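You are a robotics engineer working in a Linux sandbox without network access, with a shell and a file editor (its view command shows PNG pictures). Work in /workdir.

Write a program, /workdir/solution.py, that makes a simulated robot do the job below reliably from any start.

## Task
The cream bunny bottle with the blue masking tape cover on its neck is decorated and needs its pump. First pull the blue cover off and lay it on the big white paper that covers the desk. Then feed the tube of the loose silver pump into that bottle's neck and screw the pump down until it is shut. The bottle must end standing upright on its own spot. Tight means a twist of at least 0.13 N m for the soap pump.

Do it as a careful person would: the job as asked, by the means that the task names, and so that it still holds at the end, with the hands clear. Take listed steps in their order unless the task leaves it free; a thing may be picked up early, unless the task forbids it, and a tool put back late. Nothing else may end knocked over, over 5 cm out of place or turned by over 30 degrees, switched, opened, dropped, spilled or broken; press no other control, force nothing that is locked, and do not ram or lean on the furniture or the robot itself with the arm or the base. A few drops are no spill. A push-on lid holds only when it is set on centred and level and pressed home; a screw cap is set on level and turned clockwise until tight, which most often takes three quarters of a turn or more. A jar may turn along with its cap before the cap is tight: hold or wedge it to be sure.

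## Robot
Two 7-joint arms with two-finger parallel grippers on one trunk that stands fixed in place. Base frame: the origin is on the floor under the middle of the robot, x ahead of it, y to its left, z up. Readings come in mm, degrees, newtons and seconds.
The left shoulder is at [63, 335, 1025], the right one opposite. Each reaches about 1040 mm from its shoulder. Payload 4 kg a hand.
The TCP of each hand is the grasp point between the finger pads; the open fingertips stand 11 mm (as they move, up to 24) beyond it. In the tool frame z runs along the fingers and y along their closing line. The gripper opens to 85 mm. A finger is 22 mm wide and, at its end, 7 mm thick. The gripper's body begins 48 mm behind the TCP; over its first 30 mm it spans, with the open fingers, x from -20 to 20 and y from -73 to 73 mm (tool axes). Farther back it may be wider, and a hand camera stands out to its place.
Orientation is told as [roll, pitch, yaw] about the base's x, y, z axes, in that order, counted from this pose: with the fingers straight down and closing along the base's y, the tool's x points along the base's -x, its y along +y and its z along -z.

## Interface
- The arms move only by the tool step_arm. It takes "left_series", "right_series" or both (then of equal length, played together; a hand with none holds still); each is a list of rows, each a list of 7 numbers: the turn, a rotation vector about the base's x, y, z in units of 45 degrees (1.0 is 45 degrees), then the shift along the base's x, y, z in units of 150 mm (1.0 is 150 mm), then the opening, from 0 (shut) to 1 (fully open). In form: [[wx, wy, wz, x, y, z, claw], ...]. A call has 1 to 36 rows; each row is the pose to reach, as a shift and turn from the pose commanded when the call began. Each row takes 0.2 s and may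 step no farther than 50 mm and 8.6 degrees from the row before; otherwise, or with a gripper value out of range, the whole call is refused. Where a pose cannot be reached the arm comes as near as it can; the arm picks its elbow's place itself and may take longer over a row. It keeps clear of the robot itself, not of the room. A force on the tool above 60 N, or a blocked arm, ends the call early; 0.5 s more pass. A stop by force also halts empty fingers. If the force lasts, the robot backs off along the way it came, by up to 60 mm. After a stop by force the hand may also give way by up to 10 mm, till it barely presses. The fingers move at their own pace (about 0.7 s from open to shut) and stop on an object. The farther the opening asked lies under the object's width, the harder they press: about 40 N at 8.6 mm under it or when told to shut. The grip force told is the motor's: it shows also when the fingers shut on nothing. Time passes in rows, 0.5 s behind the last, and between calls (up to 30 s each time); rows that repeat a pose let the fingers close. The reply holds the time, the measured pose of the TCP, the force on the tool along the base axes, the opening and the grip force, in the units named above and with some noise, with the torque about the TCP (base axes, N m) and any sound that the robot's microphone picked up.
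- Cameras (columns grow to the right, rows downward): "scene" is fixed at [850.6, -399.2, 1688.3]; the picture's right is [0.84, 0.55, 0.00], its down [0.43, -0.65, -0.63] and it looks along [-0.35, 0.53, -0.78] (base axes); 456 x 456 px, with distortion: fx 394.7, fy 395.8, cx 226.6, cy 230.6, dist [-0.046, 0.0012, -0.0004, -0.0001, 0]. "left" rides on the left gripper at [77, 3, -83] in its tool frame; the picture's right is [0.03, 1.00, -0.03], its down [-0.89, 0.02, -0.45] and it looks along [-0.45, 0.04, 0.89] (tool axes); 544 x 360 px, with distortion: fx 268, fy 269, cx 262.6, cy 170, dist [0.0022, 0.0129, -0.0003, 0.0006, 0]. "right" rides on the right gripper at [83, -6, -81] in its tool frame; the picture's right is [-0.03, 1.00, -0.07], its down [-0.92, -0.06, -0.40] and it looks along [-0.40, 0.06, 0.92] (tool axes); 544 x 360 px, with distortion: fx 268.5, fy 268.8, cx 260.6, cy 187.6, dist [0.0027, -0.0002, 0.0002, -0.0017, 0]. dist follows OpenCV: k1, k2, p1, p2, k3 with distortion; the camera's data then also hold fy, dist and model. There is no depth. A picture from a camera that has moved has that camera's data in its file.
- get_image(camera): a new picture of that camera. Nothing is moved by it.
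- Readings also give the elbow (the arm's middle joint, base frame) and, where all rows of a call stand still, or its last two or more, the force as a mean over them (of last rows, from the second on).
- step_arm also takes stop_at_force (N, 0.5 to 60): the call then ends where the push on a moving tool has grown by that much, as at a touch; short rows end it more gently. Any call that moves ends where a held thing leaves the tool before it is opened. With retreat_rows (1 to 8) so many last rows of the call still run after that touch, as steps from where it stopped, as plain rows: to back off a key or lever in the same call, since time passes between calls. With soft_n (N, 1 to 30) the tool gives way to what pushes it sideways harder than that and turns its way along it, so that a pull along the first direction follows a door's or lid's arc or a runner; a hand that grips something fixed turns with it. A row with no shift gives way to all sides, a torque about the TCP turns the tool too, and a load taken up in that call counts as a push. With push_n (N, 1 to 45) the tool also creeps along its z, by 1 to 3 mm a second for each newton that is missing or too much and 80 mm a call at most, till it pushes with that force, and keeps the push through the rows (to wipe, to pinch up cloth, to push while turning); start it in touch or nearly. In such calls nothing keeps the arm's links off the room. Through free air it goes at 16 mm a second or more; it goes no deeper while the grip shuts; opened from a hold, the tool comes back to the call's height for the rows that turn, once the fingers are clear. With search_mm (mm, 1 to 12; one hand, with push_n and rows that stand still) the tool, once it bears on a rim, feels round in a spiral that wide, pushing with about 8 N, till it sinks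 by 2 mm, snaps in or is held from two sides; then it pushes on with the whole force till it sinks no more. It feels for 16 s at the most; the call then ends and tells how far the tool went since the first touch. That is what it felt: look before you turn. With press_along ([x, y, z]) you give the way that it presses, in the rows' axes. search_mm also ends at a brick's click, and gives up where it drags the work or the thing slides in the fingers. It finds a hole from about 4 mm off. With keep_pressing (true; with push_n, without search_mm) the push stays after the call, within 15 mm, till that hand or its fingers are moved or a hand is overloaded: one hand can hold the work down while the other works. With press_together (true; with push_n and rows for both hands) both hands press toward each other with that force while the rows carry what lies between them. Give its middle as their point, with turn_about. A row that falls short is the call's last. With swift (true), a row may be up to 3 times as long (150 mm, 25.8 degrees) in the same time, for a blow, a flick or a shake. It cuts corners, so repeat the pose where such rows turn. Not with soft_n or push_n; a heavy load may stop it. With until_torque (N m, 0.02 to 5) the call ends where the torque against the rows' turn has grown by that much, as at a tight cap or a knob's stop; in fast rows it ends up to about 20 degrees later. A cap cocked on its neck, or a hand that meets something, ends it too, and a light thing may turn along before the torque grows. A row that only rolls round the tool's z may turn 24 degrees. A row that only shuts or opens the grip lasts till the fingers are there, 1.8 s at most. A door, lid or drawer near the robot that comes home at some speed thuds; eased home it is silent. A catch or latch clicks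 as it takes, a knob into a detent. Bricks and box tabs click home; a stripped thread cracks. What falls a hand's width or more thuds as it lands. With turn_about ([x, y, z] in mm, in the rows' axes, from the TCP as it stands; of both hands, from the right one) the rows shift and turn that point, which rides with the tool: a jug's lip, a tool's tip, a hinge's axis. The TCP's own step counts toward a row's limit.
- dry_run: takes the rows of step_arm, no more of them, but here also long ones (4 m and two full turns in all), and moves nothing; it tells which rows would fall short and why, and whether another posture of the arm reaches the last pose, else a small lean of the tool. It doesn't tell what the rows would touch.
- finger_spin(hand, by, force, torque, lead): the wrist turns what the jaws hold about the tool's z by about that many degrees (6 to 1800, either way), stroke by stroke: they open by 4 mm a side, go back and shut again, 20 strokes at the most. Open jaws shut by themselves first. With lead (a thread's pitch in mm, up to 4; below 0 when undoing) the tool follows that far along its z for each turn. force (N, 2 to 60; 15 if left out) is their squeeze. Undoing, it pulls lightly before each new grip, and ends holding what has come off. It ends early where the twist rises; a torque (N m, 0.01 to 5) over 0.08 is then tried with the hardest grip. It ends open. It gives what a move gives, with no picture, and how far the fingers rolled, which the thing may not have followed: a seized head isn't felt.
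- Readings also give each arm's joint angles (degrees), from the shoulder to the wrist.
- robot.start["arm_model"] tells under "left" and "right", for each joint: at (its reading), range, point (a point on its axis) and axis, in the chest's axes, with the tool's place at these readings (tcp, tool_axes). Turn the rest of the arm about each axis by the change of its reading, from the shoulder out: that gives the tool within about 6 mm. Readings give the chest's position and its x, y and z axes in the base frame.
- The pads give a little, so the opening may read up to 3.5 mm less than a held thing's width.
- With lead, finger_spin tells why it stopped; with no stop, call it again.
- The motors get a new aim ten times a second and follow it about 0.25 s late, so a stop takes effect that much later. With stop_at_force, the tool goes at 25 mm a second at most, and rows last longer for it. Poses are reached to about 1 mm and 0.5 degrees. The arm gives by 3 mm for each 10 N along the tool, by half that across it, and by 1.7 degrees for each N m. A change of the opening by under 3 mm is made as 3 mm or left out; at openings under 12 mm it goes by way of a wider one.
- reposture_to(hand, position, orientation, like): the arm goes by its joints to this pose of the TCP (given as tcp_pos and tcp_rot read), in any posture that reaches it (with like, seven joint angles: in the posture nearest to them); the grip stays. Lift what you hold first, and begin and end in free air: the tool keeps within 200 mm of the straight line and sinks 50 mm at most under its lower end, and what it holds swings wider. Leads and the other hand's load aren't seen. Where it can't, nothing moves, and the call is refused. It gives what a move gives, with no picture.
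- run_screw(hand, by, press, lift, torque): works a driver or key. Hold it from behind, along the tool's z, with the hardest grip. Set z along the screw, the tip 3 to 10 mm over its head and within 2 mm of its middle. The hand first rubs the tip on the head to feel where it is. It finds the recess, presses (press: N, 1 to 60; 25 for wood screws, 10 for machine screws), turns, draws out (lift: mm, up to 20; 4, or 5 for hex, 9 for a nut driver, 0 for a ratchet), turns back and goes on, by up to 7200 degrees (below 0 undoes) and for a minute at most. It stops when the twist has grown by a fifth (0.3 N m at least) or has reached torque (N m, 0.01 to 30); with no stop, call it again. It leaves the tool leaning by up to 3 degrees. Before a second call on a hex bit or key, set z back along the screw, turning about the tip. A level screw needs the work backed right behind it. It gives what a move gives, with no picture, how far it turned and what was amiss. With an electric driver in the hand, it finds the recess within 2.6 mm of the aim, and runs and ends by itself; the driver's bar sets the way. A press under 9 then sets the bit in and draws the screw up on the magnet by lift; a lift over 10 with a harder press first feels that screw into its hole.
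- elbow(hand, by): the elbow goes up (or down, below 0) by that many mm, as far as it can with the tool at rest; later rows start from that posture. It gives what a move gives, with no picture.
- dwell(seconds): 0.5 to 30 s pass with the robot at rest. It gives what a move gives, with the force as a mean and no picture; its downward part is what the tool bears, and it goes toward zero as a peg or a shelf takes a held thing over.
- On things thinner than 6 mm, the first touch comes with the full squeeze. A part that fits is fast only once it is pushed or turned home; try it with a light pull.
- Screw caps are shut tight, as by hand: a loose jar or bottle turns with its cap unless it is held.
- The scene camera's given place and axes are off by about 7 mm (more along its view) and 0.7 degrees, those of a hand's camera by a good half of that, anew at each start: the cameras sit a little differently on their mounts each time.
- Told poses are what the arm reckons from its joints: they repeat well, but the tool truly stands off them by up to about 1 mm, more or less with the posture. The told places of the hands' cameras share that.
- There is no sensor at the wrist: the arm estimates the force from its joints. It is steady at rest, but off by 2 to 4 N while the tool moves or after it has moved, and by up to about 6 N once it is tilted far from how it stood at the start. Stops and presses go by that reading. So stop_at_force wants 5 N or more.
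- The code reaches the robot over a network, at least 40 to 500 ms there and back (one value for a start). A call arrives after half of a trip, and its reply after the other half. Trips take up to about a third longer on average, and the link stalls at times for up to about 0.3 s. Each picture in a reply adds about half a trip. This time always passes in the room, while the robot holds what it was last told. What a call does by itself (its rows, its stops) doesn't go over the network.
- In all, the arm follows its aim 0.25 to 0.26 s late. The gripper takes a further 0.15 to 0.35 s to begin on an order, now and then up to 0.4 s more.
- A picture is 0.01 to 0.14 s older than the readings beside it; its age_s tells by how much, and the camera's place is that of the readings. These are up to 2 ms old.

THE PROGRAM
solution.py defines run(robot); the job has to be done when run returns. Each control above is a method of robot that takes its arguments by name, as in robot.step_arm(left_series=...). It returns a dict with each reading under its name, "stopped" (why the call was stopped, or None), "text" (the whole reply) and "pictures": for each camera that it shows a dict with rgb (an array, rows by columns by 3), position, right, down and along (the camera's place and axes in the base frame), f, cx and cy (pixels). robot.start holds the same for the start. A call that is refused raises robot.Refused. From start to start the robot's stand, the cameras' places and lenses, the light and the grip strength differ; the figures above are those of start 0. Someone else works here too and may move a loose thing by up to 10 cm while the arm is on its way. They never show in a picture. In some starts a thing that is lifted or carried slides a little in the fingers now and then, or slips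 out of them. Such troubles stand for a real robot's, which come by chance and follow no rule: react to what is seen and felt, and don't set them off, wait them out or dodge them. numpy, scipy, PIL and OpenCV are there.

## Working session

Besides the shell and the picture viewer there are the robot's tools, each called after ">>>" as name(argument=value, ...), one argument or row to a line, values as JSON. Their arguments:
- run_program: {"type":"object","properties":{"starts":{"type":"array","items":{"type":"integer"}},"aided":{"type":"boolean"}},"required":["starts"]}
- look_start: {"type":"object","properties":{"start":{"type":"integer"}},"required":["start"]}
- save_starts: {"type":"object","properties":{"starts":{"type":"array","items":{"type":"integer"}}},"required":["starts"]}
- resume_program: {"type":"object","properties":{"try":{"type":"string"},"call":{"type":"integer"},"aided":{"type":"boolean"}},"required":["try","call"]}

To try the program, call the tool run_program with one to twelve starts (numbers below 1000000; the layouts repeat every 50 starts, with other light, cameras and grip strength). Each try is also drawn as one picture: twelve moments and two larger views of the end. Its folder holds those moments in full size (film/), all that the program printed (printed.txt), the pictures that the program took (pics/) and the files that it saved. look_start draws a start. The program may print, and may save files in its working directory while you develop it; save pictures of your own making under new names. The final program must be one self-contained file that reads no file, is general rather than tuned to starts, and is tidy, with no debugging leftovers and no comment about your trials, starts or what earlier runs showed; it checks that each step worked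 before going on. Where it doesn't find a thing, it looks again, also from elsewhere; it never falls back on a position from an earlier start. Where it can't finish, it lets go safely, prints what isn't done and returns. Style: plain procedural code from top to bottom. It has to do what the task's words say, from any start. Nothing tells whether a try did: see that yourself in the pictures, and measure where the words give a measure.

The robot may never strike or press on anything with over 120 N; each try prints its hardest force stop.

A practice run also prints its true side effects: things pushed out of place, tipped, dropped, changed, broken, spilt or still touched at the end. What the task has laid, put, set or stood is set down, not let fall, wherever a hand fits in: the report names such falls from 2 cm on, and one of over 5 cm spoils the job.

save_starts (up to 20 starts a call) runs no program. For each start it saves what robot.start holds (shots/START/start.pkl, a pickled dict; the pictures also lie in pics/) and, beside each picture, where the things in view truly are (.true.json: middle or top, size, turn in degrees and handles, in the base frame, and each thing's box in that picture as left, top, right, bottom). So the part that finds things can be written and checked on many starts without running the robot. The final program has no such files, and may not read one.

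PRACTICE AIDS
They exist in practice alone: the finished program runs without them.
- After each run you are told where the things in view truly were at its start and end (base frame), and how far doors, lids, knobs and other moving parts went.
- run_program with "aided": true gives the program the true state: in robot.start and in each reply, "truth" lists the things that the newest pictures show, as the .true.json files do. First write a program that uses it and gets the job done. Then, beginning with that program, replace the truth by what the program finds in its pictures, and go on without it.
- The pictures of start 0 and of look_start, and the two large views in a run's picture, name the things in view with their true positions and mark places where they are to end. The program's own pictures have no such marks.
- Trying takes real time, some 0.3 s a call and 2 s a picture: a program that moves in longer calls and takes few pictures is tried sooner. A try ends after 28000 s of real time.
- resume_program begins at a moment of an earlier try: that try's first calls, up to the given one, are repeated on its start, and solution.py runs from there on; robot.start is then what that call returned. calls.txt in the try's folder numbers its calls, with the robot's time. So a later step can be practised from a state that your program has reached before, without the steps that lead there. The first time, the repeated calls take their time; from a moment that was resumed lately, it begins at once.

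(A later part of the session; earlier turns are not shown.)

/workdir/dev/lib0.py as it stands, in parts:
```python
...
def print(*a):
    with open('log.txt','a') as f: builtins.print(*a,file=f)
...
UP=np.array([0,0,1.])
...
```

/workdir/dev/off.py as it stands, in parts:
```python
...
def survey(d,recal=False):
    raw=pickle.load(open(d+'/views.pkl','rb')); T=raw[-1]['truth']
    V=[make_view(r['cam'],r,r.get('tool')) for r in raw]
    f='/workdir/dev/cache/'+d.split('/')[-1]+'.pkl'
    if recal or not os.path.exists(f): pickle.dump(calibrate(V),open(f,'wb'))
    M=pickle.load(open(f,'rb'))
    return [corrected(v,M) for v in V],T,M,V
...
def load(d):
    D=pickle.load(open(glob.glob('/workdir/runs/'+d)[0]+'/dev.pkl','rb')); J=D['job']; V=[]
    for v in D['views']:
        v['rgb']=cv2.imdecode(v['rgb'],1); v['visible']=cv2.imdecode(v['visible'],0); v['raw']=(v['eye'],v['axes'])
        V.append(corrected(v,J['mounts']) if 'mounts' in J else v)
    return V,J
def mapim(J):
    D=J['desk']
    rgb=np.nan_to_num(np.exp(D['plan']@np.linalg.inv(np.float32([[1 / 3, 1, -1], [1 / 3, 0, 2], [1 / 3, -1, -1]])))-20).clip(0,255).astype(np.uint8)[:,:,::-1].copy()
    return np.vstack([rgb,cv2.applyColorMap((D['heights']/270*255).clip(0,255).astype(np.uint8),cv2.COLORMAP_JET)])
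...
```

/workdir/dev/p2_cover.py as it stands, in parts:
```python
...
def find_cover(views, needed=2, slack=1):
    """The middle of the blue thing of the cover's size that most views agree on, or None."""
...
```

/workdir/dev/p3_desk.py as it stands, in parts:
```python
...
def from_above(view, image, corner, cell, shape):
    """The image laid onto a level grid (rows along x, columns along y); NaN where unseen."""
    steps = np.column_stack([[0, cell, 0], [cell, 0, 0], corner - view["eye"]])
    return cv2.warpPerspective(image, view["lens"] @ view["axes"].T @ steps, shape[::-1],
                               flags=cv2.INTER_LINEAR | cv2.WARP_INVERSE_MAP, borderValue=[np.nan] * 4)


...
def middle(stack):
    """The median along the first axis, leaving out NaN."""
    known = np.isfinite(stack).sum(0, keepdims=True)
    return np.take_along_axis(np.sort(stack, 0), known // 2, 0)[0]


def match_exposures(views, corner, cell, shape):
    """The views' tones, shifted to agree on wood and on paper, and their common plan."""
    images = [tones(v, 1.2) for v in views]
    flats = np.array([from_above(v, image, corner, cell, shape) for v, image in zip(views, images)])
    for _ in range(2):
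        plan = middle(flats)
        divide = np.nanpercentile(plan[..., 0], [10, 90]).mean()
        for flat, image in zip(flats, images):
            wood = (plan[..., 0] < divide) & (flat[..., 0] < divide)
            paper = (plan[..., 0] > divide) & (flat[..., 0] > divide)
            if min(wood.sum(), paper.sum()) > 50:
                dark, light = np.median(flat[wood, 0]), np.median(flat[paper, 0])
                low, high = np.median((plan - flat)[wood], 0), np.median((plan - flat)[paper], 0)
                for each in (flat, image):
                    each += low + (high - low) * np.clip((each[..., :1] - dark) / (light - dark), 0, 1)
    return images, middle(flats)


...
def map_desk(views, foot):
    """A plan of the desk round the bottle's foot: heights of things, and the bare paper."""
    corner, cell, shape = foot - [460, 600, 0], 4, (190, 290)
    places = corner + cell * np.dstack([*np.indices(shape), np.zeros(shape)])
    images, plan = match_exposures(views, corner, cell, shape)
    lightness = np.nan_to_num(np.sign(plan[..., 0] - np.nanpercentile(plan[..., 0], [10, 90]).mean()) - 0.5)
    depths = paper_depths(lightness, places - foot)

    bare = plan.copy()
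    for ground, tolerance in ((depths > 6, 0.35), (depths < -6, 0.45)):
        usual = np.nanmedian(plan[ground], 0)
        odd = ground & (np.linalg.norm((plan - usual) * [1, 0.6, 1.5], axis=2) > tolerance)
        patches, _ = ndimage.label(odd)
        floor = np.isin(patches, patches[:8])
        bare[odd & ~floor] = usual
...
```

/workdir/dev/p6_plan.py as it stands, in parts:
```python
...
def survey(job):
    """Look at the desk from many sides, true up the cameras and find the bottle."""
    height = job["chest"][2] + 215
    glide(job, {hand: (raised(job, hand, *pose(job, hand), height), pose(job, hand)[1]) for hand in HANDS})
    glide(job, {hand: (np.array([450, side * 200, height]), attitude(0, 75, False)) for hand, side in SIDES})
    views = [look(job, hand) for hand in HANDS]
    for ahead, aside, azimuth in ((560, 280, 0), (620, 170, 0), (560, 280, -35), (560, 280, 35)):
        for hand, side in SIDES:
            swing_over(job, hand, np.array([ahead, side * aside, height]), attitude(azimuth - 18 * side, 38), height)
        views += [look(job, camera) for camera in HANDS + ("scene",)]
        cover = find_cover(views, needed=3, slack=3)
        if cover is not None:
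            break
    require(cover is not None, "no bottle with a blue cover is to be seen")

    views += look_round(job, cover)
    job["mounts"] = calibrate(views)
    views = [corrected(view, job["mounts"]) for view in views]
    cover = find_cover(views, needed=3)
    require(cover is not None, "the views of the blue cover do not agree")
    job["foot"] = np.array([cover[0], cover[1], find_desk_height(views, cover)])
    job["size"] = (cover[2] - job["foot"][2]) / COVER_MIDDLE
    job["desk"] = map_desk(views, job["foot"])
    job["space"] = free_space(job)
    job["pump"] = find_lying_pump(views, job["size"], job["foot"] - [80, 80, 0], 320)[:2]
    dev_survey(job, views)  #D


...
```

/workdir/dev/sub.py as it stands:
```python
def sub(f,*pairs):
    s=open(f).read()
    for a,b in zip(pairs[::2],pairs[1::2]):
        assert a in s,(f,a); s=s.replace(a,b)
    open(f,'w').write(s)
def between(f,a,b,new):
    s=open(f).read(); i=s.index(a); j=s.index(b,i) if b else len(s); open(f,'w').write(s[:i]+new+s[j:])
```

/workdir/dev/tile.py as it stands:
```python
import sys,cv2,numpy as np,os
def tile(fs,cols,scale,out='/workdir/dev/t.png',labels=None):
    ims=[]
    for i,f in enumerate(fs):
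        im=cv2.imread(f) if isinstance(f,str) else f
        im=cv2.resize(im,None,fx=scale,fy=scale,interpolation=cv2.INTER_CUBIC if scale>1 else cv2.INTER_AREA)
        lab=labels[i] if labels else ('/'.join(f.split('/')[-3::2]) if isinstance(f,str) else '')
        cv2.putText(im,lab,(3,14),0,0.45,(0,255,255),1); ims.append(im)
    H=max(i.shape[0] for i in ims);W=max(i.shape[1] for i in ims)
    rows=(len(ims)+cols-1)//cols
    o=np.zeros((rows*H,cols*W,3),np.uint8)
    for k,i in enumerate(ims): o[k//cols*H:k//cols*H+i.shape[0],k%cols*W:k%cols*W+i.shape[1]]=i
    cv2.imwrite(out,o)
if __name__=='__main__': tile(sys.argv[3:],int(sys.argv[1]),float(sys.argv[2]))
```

View /workdir/start0/pics/000_scene.png

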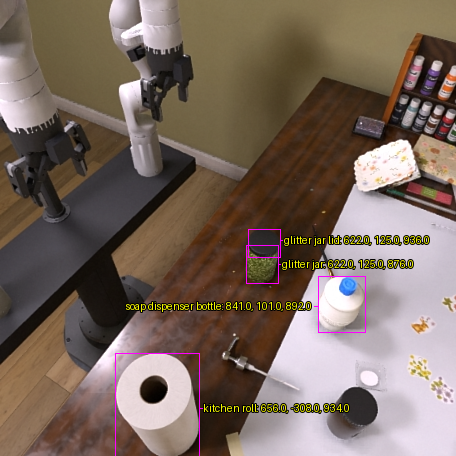

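```bash
cd /workdir/dev
cat a7.py; cat > b1.py <<'E'
exec(open('off.py').read())
ims=[]
for n in (0,1,14,40):
    V,J=load('014_start%d'%n); im=mapim(J); D=J['desk']
    for k,t in V[-1]['truth'].items():
        c=(np.array(t['centre'])-D['corner'])/4
        print(n,k,np.array(t['centre'])-J['foot'],t.get('size'))
    ims.append(im)
tile(ims,4,1.5)
E
python3 b1.py
```

```text
from off import *
outs=[]
for st in sys.argv[1:]:
    V,T,M,_=survey('/workdir/runs/012_start'+st)
    b=np.array(T['soap dispenser bottle']['centre']); z0=T['soap dispenser bottle']['foot_top_z'][0]
    t=time.time()
    c=find_cover(V); z=find_desk_height(V,c); t1=time.time()
    D=map_desk(V,np.array([*c[:2],z])); corner=D['corner'];cell=D['cell']
    print(st,'%.1f %.1f'%(t1-t,time.time()-t1),'dz %.1f'%(z-z0),'s %.3f %.3f'%((c[2]-z)/139,T['soap dispenser bottle']['size'][2]/145))
    rgb=np.nan_to_num(np.exp(D['plan']@np.linalg.inv(np.float32([[1 / 3, 1, -1], [1 / 3, 0, 2], [1 / 3, -1, -1]])))-20).clip(0,255).astype(np.uint8)[:,:,::-1].copy()
    im=cv2.applyColorMap((D['heights']/270*255).clip(0,255).astype(np.uint8),cv2.COLORMAP_JET)
    im2=cv2.applyColorMap((D['room']/100*255).clip(0,255).astype(np.uint8),cv2.COLORMAP_JET)
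    rgb[np.abs(D['depths'])<2]=(255,0,0)
    for k,tt in T.items():
        if 'size' in tt and 'pump' not in k and 'brush' not in k and 'lid' not in k:
            c=(int((tt['centre'][1]-corner[1])/cell),int((tt['centre'][0]-corner[0])/cell))
            for a in(rgb,im): cv2.circle(a,c,int(tt['size'][0]/2/cell),(0,0,255),1)
            cv2.putText(rgb,'%d'%(tt['foot_top_z'][1]-z0),c,0,.3,(0,255,255))
            try: cv2.putText(im,'%d'%D['heights'][c[1]-5:c[1]+6,c[0]-5:c[0]+6].max(),(c[0]+8,c[1]),0,.3,(255,255,255))
            except: pass
    outs+= [rgb,im,im2]
tile(outs,6,1.15)
0 soap dispenser bottle [ 0.05 -0.57 79.63] [92.0, 92.0, 160.0]
0 glitter jar lid [-222.95   24.43  123.63] [76.0, 76.0, 15.0]
0 glitter jar [-222.95   24.43   63.63] [77.0, 77.0, 128.0]
0 masking tape cover [-15.95 -95.57  10.63] [35.0, 35.0, 22.0]
0 scalloped paper plate [-70.95 545.43  52.63] [175.0, 185.0, 10.0]
0 kitchen roll [184.05 168.43 122.63] [120.0, 120.0, 246.0]
0 flat paintbrush [-100.95  170.43    5.63] [203.0, 13.0, 8.0]
0 soap pump [ -65.95 -211.57   15.63] [35.0, 35.0, 150.0]
0 soap pump plunger [-163.95 -215.57   14.63] None
0 glue dish [129.05 -91.57  10.63] [65.0, 60.0, 21.0]
0 wood stain jar lid [ 238.05 -148.57  118.63] [68.0, 68.0, 14.0]
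0 bunny cut-out [200.05 107.43  -0.37] None
0 yellow flower cut-out [219.05  -3.57  -0.37] None
0 wood stain jar [ 238.05 -148.57   60.63] [69.0, 69.0, 123.0]
0 pink flower cut-out [250.05 209.43  -0.37] None
0 lilac flower cut-out [280.05 -27.57  -0.37] None
0 acrylic block [328.05  54.43   5.63] [27.0, 17.0, 12.0]
0 wooden stir stick [  99.05 -402.57    0.63] [157.0, 18.0, 2.0]
1 soap dispenser bottle [-0.3  -2.13 72.98] [83.0, 83.0, 145.0]
1 flat paintbrush [-113.3   228.87    2.98] [184.0, 12.0, 7.0]
1 masking tape cover [-17.3  -98.13   9.98] [31.0, 31.0, 20.0]
1 frog money bank [-127.3  -349.13   55.98] [124.0, 82.0, 112.0]
1 soap pump plunger [  8.7   -3.13 173.98] None
1 soap pump [-0.3  -3.13 85.98] [32.0, 32.0, 135.0]
1 scalloped paper plate [-74.3  490.87  44.98] [151.0, 160.0, 9.0]
1 wrapped napkin pack [-47.3  503.87  43.98] [113.0, 113.0, 27.0]
1 gel pen cap [ -8.3  456.87   4.98] [11.0, 11.0, 49.0]
1 marble paperweight [-20.3  538.87  21.98] [37.0, 37.0, 45.0]
1 paint bottle cap [-66.3  784.87 221.98] [26.0, 26.0, 19.0]
1 small paintbrush [ -18.3  -530.13    2.98] [164.0, 8.0, 7.0]
1 wooden gift tag [ -46.3  -617.13    0.98] [84.0, 52.0, 3.0]
1 kitchen roll [ 200.7  -274.13  110.98] [108.0, 108.0, 222.0]
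1 wooden stir stick [  96.7  -413.13    0.98] [140.0, 16.0, 2.0]
1 bunny cut-out [177.7   99.87  -0.02] None
1 yellow flower cut-out [196.7   -1.13  -0.02] None
1 glue dish [ 161.7  -105.13    9.98] [59.0, 54.0, 19.0]
1 pink flower cut-out [221.7  191.87  -0.02] None
1 glue bottle cap [319.7  165.87  86.98] [27.0, 27.0, 22.0]
1 lilac flower cut-out [252.7  -21.13  -0.02] None
1 acrylic block [288.7   50.87   4.98] [24.0, 16.0, 10.0]
1 cotton swab [128.7  356.87   2.98] [5.0, 5.0, 70.0]
1 glue bottle [319.7  165.87  42.98] [32.0, 32.0, 87.0]
1 sealer jar [322.7  241.87  50.98] [60.0, 60.0, 102.0]
1 round sponge dauber [396.7   15.87  72.98] [44.0, 44.0, 128.0]
1 rinse water jar [ 241.7  -397.13   38.98] [76.0, 76.0, 79.0]
1 flowered tumbler [413.7   26.87  43.98] [81.0, 79.0, 89.0]
14 soap dispenser bottle [ 24.05 -36.47  70.68] [80.0, 80.0, 139.0]
14 kitchen roll [-187.95   17.53  106.68] [104.0, 104.0, 213.0]
14 funnel [-263.95 -393.47   54.68] [119.0, 101.0, 110.0]
14 soap pump plunger [-147.95 -180.47   13.68] None
14 masking tape cover [ 51.05 -73.47 119.68] [30.0, 30.0, 19.0]
14 soap pump [ -62.95 -176.47   13.68] [31.0, 31.0, 130.0]
14 flat paintbrush [-53.95 118.53   3.68] [176.0, 11.0, 7.0]
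14 scalloped paper plate [-48.95 474.53  45.68] [152.0, 161.0, 9.0]
14 paint bottle [-77.95 754.53 171.68] [31.0, 31.0, 85.0]
14 wrapped napkin pack [-23.95 484.53  42.68] [110.0, 110.0, 24.0]
14 wooden gift tag [ -98.95 -586.47    1.68] [83.0, 51.0, 3.0]
14 small paintbrush [  30.05 -520.47    3.68] [158.0, 8.0, 7.0]
14 wide paintbrush [  25.05 -468.47    3.68] [186.0, 17.0, 7.0]
14 ink pad [ -67.95 -689.47    7.68] [105.0, 69.0, 15.0]
14 gel pen cap [ 11.05 441.53   4.68] [10.0, 10.0, 46.0]
14 glitter jar lid [167.05 181.53 102.68] [63.0, 63.0, 12.0]
14 glitter jar [167.05 181.53  53.68] [64.0, 64.0, 106.0]
14 wooden stir stick [  88.05 -340.47    0.68] [139.0, 16.0, 2.0]
14 glue dish [  67.05 -167.47    9.68] [57.0, 52.0, 19.0]
14 marker pen cap [330.05 375.53 115.68] [10.0, 10.0, 36.0]
14 paint jar lid [289.05 295.53  93.68] [56.0, 56.0, 14.0]
14 cotton swab [ 99.05 380.53   2.68] [5.0, 5.0, 72.0]
14 bunny cut-out [175.05  87.53   0.68] None
14 yellow flower cut-out [190.05  -9.47   0.68] None
14 pink flower cut-out [221.05 174.53   0.68] None
14 glue bottle cap [315.05 145.53  83.68] [26.0, 26.0, 21.0]
14 lilac flower cut-out [242.05 -31.47   0.68] None
14 acrylic block [262.05  96.53   5.68] [24.0, 16.0, 10.0]
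14 glue bottle [315.05 145.53  41.68] [31.0, 31.0, 84.0]
14 frog money bank [ 356.05 -119.47  133.68] [113.0, 86.0, 100.0]
40 soap dispenser bottle [-0.11 -0.34 75.39] [89.0, 89.0, 155.0]
40 kitchen roll [-241.11 -391.34  116.39] [116.0, 116.0, 237.0]
40 glitter jar lid [-170.11   -3.34  117.39] [73.0, 73.0, 14.0]
40 soap pump plunger [-182.11 -188.34   13.39] None
40 wood stain jar lid [-108.11  141.66  121.39] [71.0, 71.0, 15.0]
40 glitter jar [-170.11   -3.34   59.39] [74.0, 74.0, 124.0]
40 wood stain jar [-107.11  141.66   61.39] [72.0, 72.0, 127.0]
40 masking tape cover [ -0.11  -0.34 146.39] [33.0, 33.0, 22.0]
40 scalloped paper plate [ -9.11 529.66  48.39] [169.0, 179.0, 10.0]
40 wrapped napkin pack [ 21.89 539.66  48.39] [129.0, 129.0, 29.0]
40 small paintbrush [ -82.11 -611.34    1.39] [175.0, 9.0, 8.0]
40 flat paintbrush [-30.11 225.66   2.39] [196.0, 13.0, 8.0]
40 soap pump [ -87.11 -194.34   13.39] [34.0, 34.0, 144.0]
40 wooden stir stick [  75.89 -387.34   -0.61] [149.0, 17.0, 2.0]
40 glue dish [  42.89 -126.34    8.39] [63.0, 58.0, 21.0]
40 bunny cut-out [201.89  79.66  -1.61] None
40 yellow flower cut-out [208.89 -29.34  -1.61] None
40 pink flower cut-out [261.89 171.66  -1.61] None
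40 lilac flower cut-out [264.89 -59.34  -1.61] None
40 acrylic block [329.89  50.66   4.39] [28.0, 18.0, 12.0]
```

View /workdir/dev/t.png

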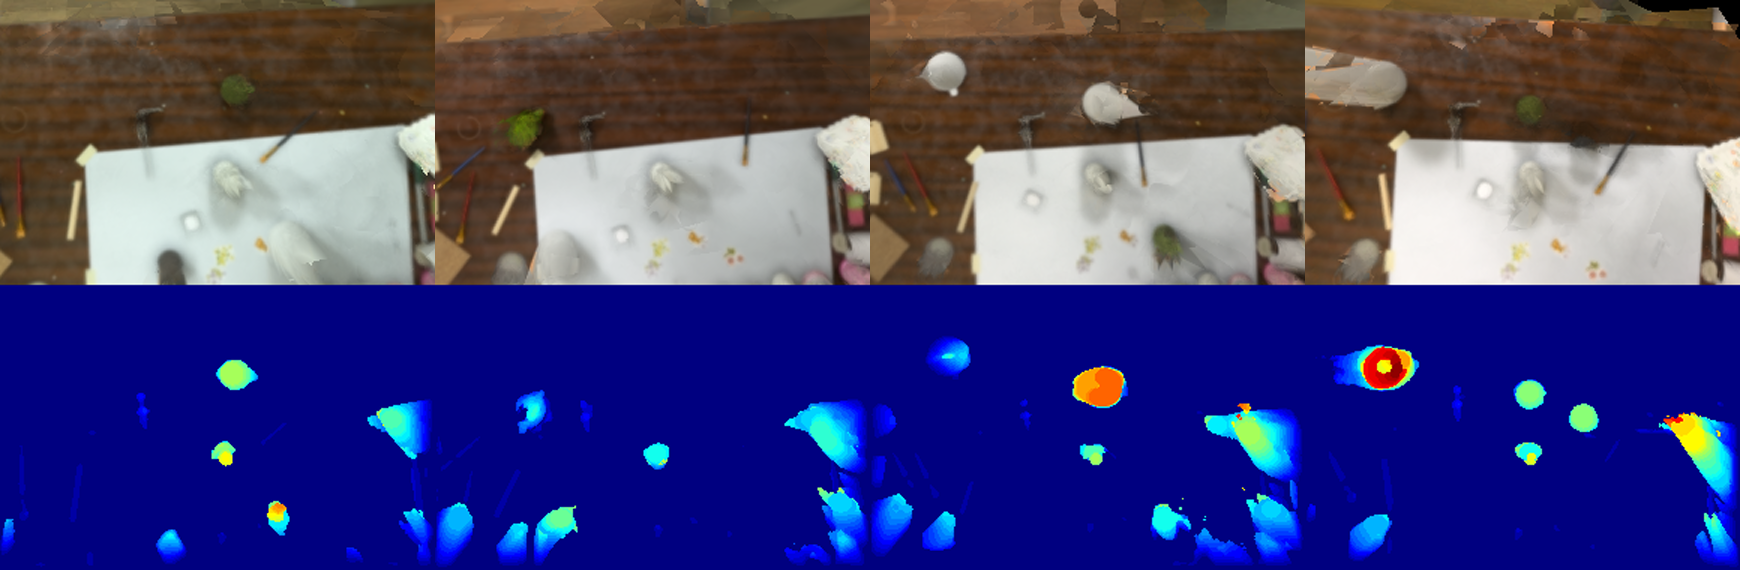

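```bash
cd /workdir/dev && python3 - <<'E'
from sub import *
between('p3_desk.py','    # A point is filled where','    # Flat tops','''    # A point is filled where the views agree on it better than they agree with the bare desk,
    # and none plainly sees the desk through it.
    heights = np.zeros(shape, np.float32)
    for height in range(10, 275, 8):
        stack = np.array([from_above(v, layer, corner + height * UP, cell, shape) for v, layer in zip(views, layers)])
        surprise, count = stack[..., 3], np.isfinite(stack[..., 0]).sum(0)
        dissent = np.linalg.norm(stack[..., :3] - middle(stack[..., :3]), axis=3)
        evidence = (np.nansum(surprise, 0) / np.maximum(count, 6)
                    - np.nansum(dissent.clip(0, 0.5), 0) / np.maximum(count - 1, 1)
                    - 0.3 * ((surprise < 0.2) & (dissent > 0.7)).any(0))
        heights[ndimage.gaussian_filter(evidence, 1) > 0.11] = height
''')
E
cat > b2.py <<'E'
exec(open('off.py').read())
outs=[]
for st in sys.argv[1:]:
    if st.startswith('012'):
        V,T,M,_=survey('/workdir/runs/'+st.replace('_','_start')); z0=T['soap dispenser bottle']['foot_top_z'][0]; c=find_cover(V); foot=np.array([*c[:2],z0])
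    else:
        V,J=load(st.replace('_','_start')); V=[v for v in V if v['where'] in('survey','look_round','<listcomp>')][:17]; T=V[-1]['truth']; foot=J['foot']; z0=foot[2]
    D=map_desk(V,foot); corner=D['corner'];cell=D['cell']
    im=mapim({'desk':D})
    for k,tt in T.items():
        if tt.get('size') and 'pump' not in k and 'brush' not in k and 'lid' not in k and tt['size'][2]>60 and tt['size'][0]>40:
            c=(int((tt['centre'][1]-corner[1])/cell),190+int((tt['centre'][0]-corner[0])/cell))
            cv2.circle(im,c,int(tt['size'][0]/2/cell),(0,0,255),1)
            try: cv2.putText(im,'%d/%d'%(D['heights'][c[1]-195:c[1]-184,c[0]-5:c[0]+6].max(),tt['foot_top_z'][1]-z0),(c[0]+8,c[1]),0,.3,(255,255,255))
            except: pass
    outs.append(im[40:340])
tile(outs,6,1.1,labels=sys.argv[1:])
E
python3 b2.py 014_0 014_1 014_14 014_40 012_10 012_110 012_12 012_24 012_29 012_49 012_6 012_9
```

```text
(no output)
```

View /workdir/dev/t.png

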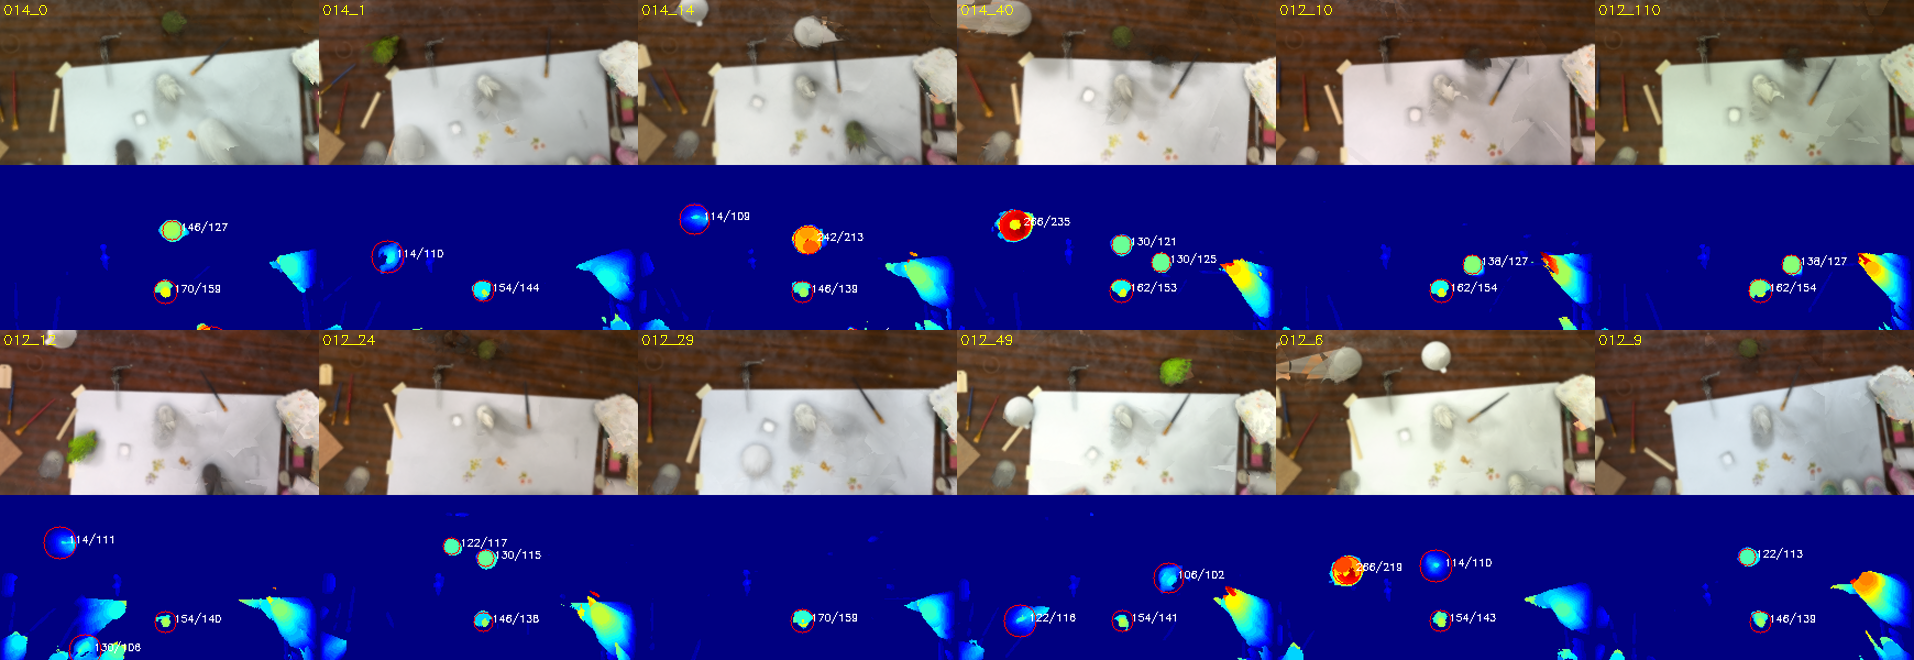

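```bash
cd /workdir/dev && python3 - <<'E'
from sub import *
between('p3_desk.py','    # A point is filled where','    # Flat tops','''    # A point is filled where the views agree on it better than they agree with the bare desk.
    heights, standing = np.zeros(shape, np.float32), np.zeros(shape, bool)
    for height in range(10, 275, 8):
        stack = np.array([from_above(v, layer, corner + height * UP, cell, shape) for v, layer in zip(views, layers)])
        count = np.isfinite(stack[..., 0]).sum(0)
        scatter = np.nansum(np.linalg.norm(stack[..., :3] - middle(stack[..., :3]), axis=3).clip(0, 0.5), 0)
        evidence = np.nansum(stack[..., 3], 0) / np.maximum(count, 6) - scatter / np.maximum(count - 1, 1)
        filled = ndimage.gaussian_filter(evidence, 1) > 0.11
        heights[filled] = height
        standing |= filled & (height < 30)
    heights *= ndimage.binary_dilation(ndimage.binary_fill_holes(standing), iterations=3)
''')
E
python3 b2.py 014_0 014_1 014_14 014_40 012_10 012_110 012_12 012_24 012_29 012_49 012_6 012_9; cat clutter.py
```

```text
import pickle,cv2,numpy as np,json
im=np.full((900,1100,3),255,np.uint8)
def P(x,y): return (int(550-y),int(400-x))
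for i in range(50):
    T={}
    for c in ['scene','left','right']:
        for t in json.load(open(f'shots/{i}/pics/000_{c}.true.json'))['things']:
            T[t['name']]=t
    b=np.array(T['soap dispenser bottle']['centre'])
    out=[]
    for n,t in T.items():
        d=np.array(t['centre'])-b
        if 'size' in t and t['foot_top_z'][1]-t['foot_top_z'][0]>50 and 'bottle' not in n and 'pump' not in n:
            out.append((n[:8],int(d[0]),int(d[1]),int(t['size'][0]),int(t['foot_top_z'][1]-t['foot_top_z'][0])))
            col=(0,0,255) if 'roll' in n else (0,150,0)
            cv2.circle(im,P(d[0],d[1]),int(t['size'][0]/2),col,1); cv2.putText(im,str(i),P(d[0],d[1]+8),0,0.4,col)
        if 'pump' in n: cv2.circle(im,P(d[0],d[1]),3,(0,0,0),-1)
    print(i,out)
cv2.circle(im,P(0,0),43,(255,0,0),2)
cv2.imwrite('dev/clutter.png',im)
```

View /workdir/dev/t.png

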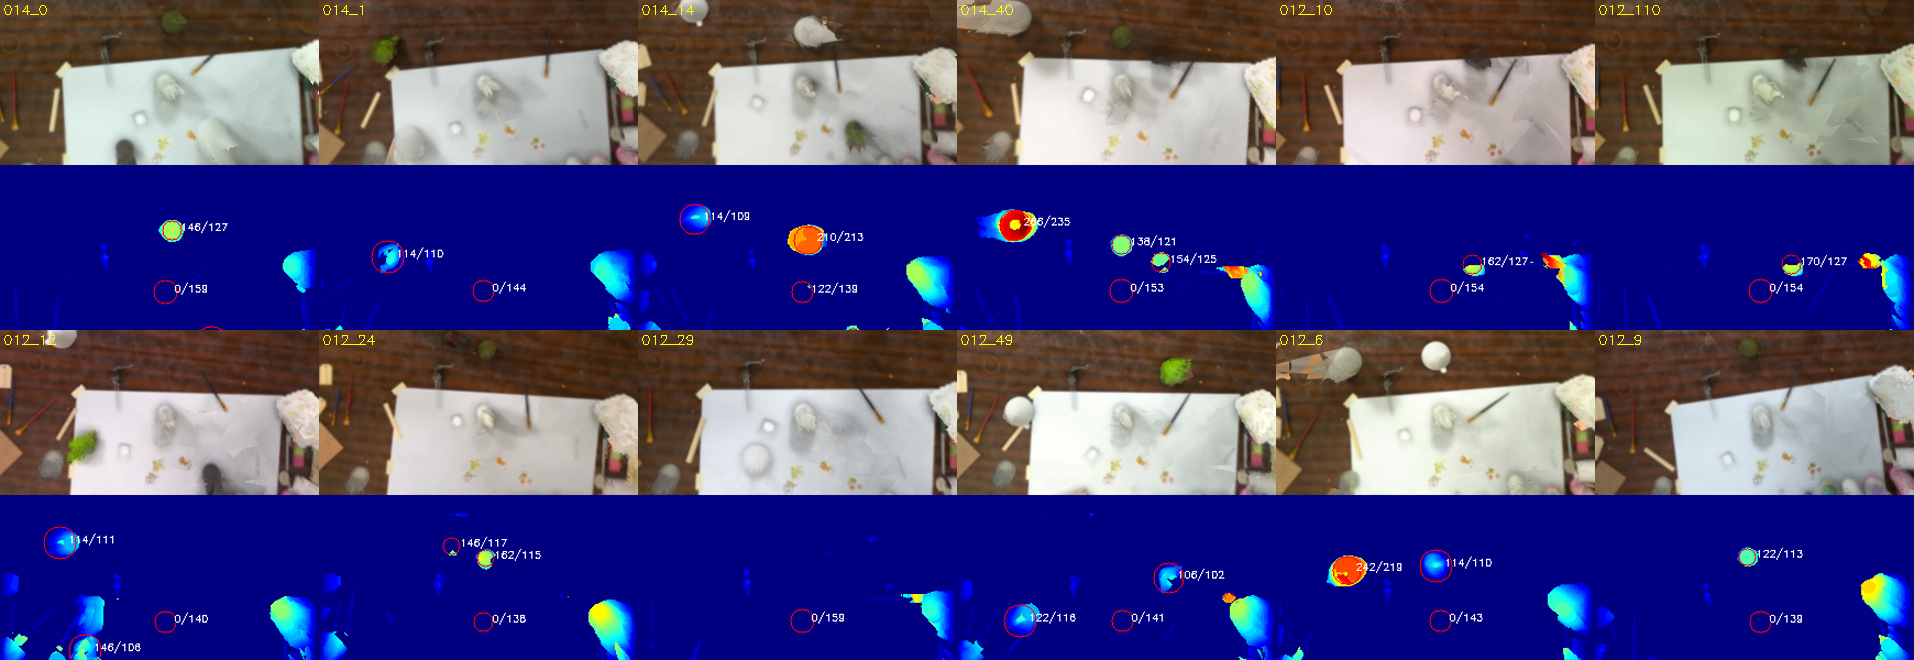

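View /workdir/dev/clutter.png

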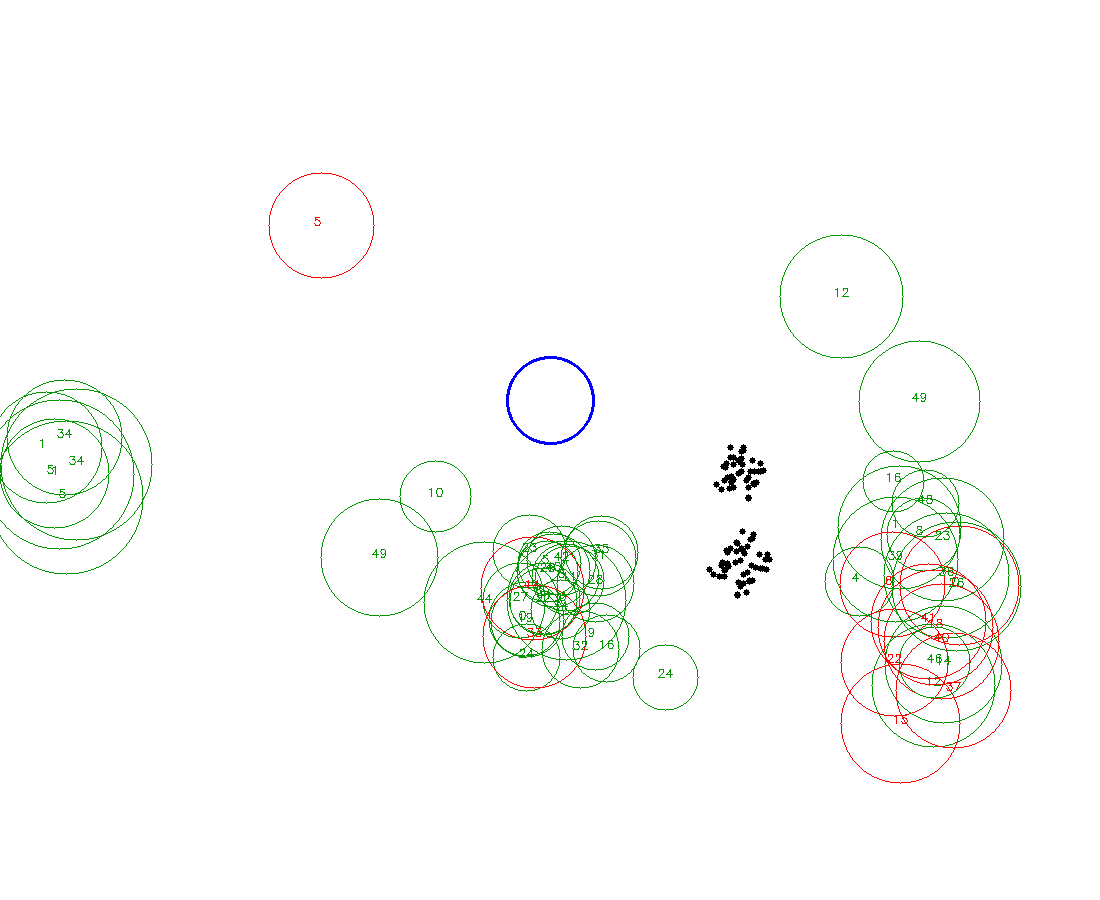

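```bash
cd /workdir/dev && python3 - <<'E'
from sub import *
between('p3_desk.py','    # A point is filled where','    # Flat tops','''    # A point is filled where the views agree on it better than they agree with the bare desk.
    heights, dark_heights, standing = np.zeros((3, *shape), np.float32)
    for height in range(10, 275, 8):
        stack = np.array([from_above(v, layer, corner + height * UP, cell, shape) for v, layer in zip(views, layers)])
        count, tone = np.isfinite(stack[..., 0]).sum(0), middle(stack[..., :3])
        scatter = np.nansum(np.linalg.norm(stack[..., :3] - tone, axis=3).clip(0, 0.5), 0)
        evidence = np.nansum(stack[..., 3], 0) / np.maximum(count, 6) - scatter / np.maximum(count - 1, 1)
        filled = ndimage.gaussian_filter(evidence, 1) > 0.11
        heights[filled] = height
        dark_heights[filled & (tone[..., 0] < divide)] = height
        standing += filled & (height < 30)
    # Pale points are easily taken for the paper; they count only over a broad foot.
    broad = ndimage.binary_dilation(ndimage.binary_opening(standing, iterations=4), iterations=3)
    heights = np.where(broad | (heights < 45), heights, dark_heights)
''')
sub('p3_desk.py','''    lightness = np.nan_to_num(np.sign(plan[..., 0] - np.nanpercentile(plan[..., 0], [10, 90]).mean()) - 0.5)
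''','''    divide = np.nanpercentile(plan[..., 0], [10, 90]).mean()
    lightness = np.nan_to_num(np.sign(plan[..., 0] - divide) - 0.5)
''')
E
python3 b2.py 014_0 014_1 014_14 014_40 012_10 012_110 012_12 012_24 012_29 012_49 012_6 012_9
```

```text
(no output)
```

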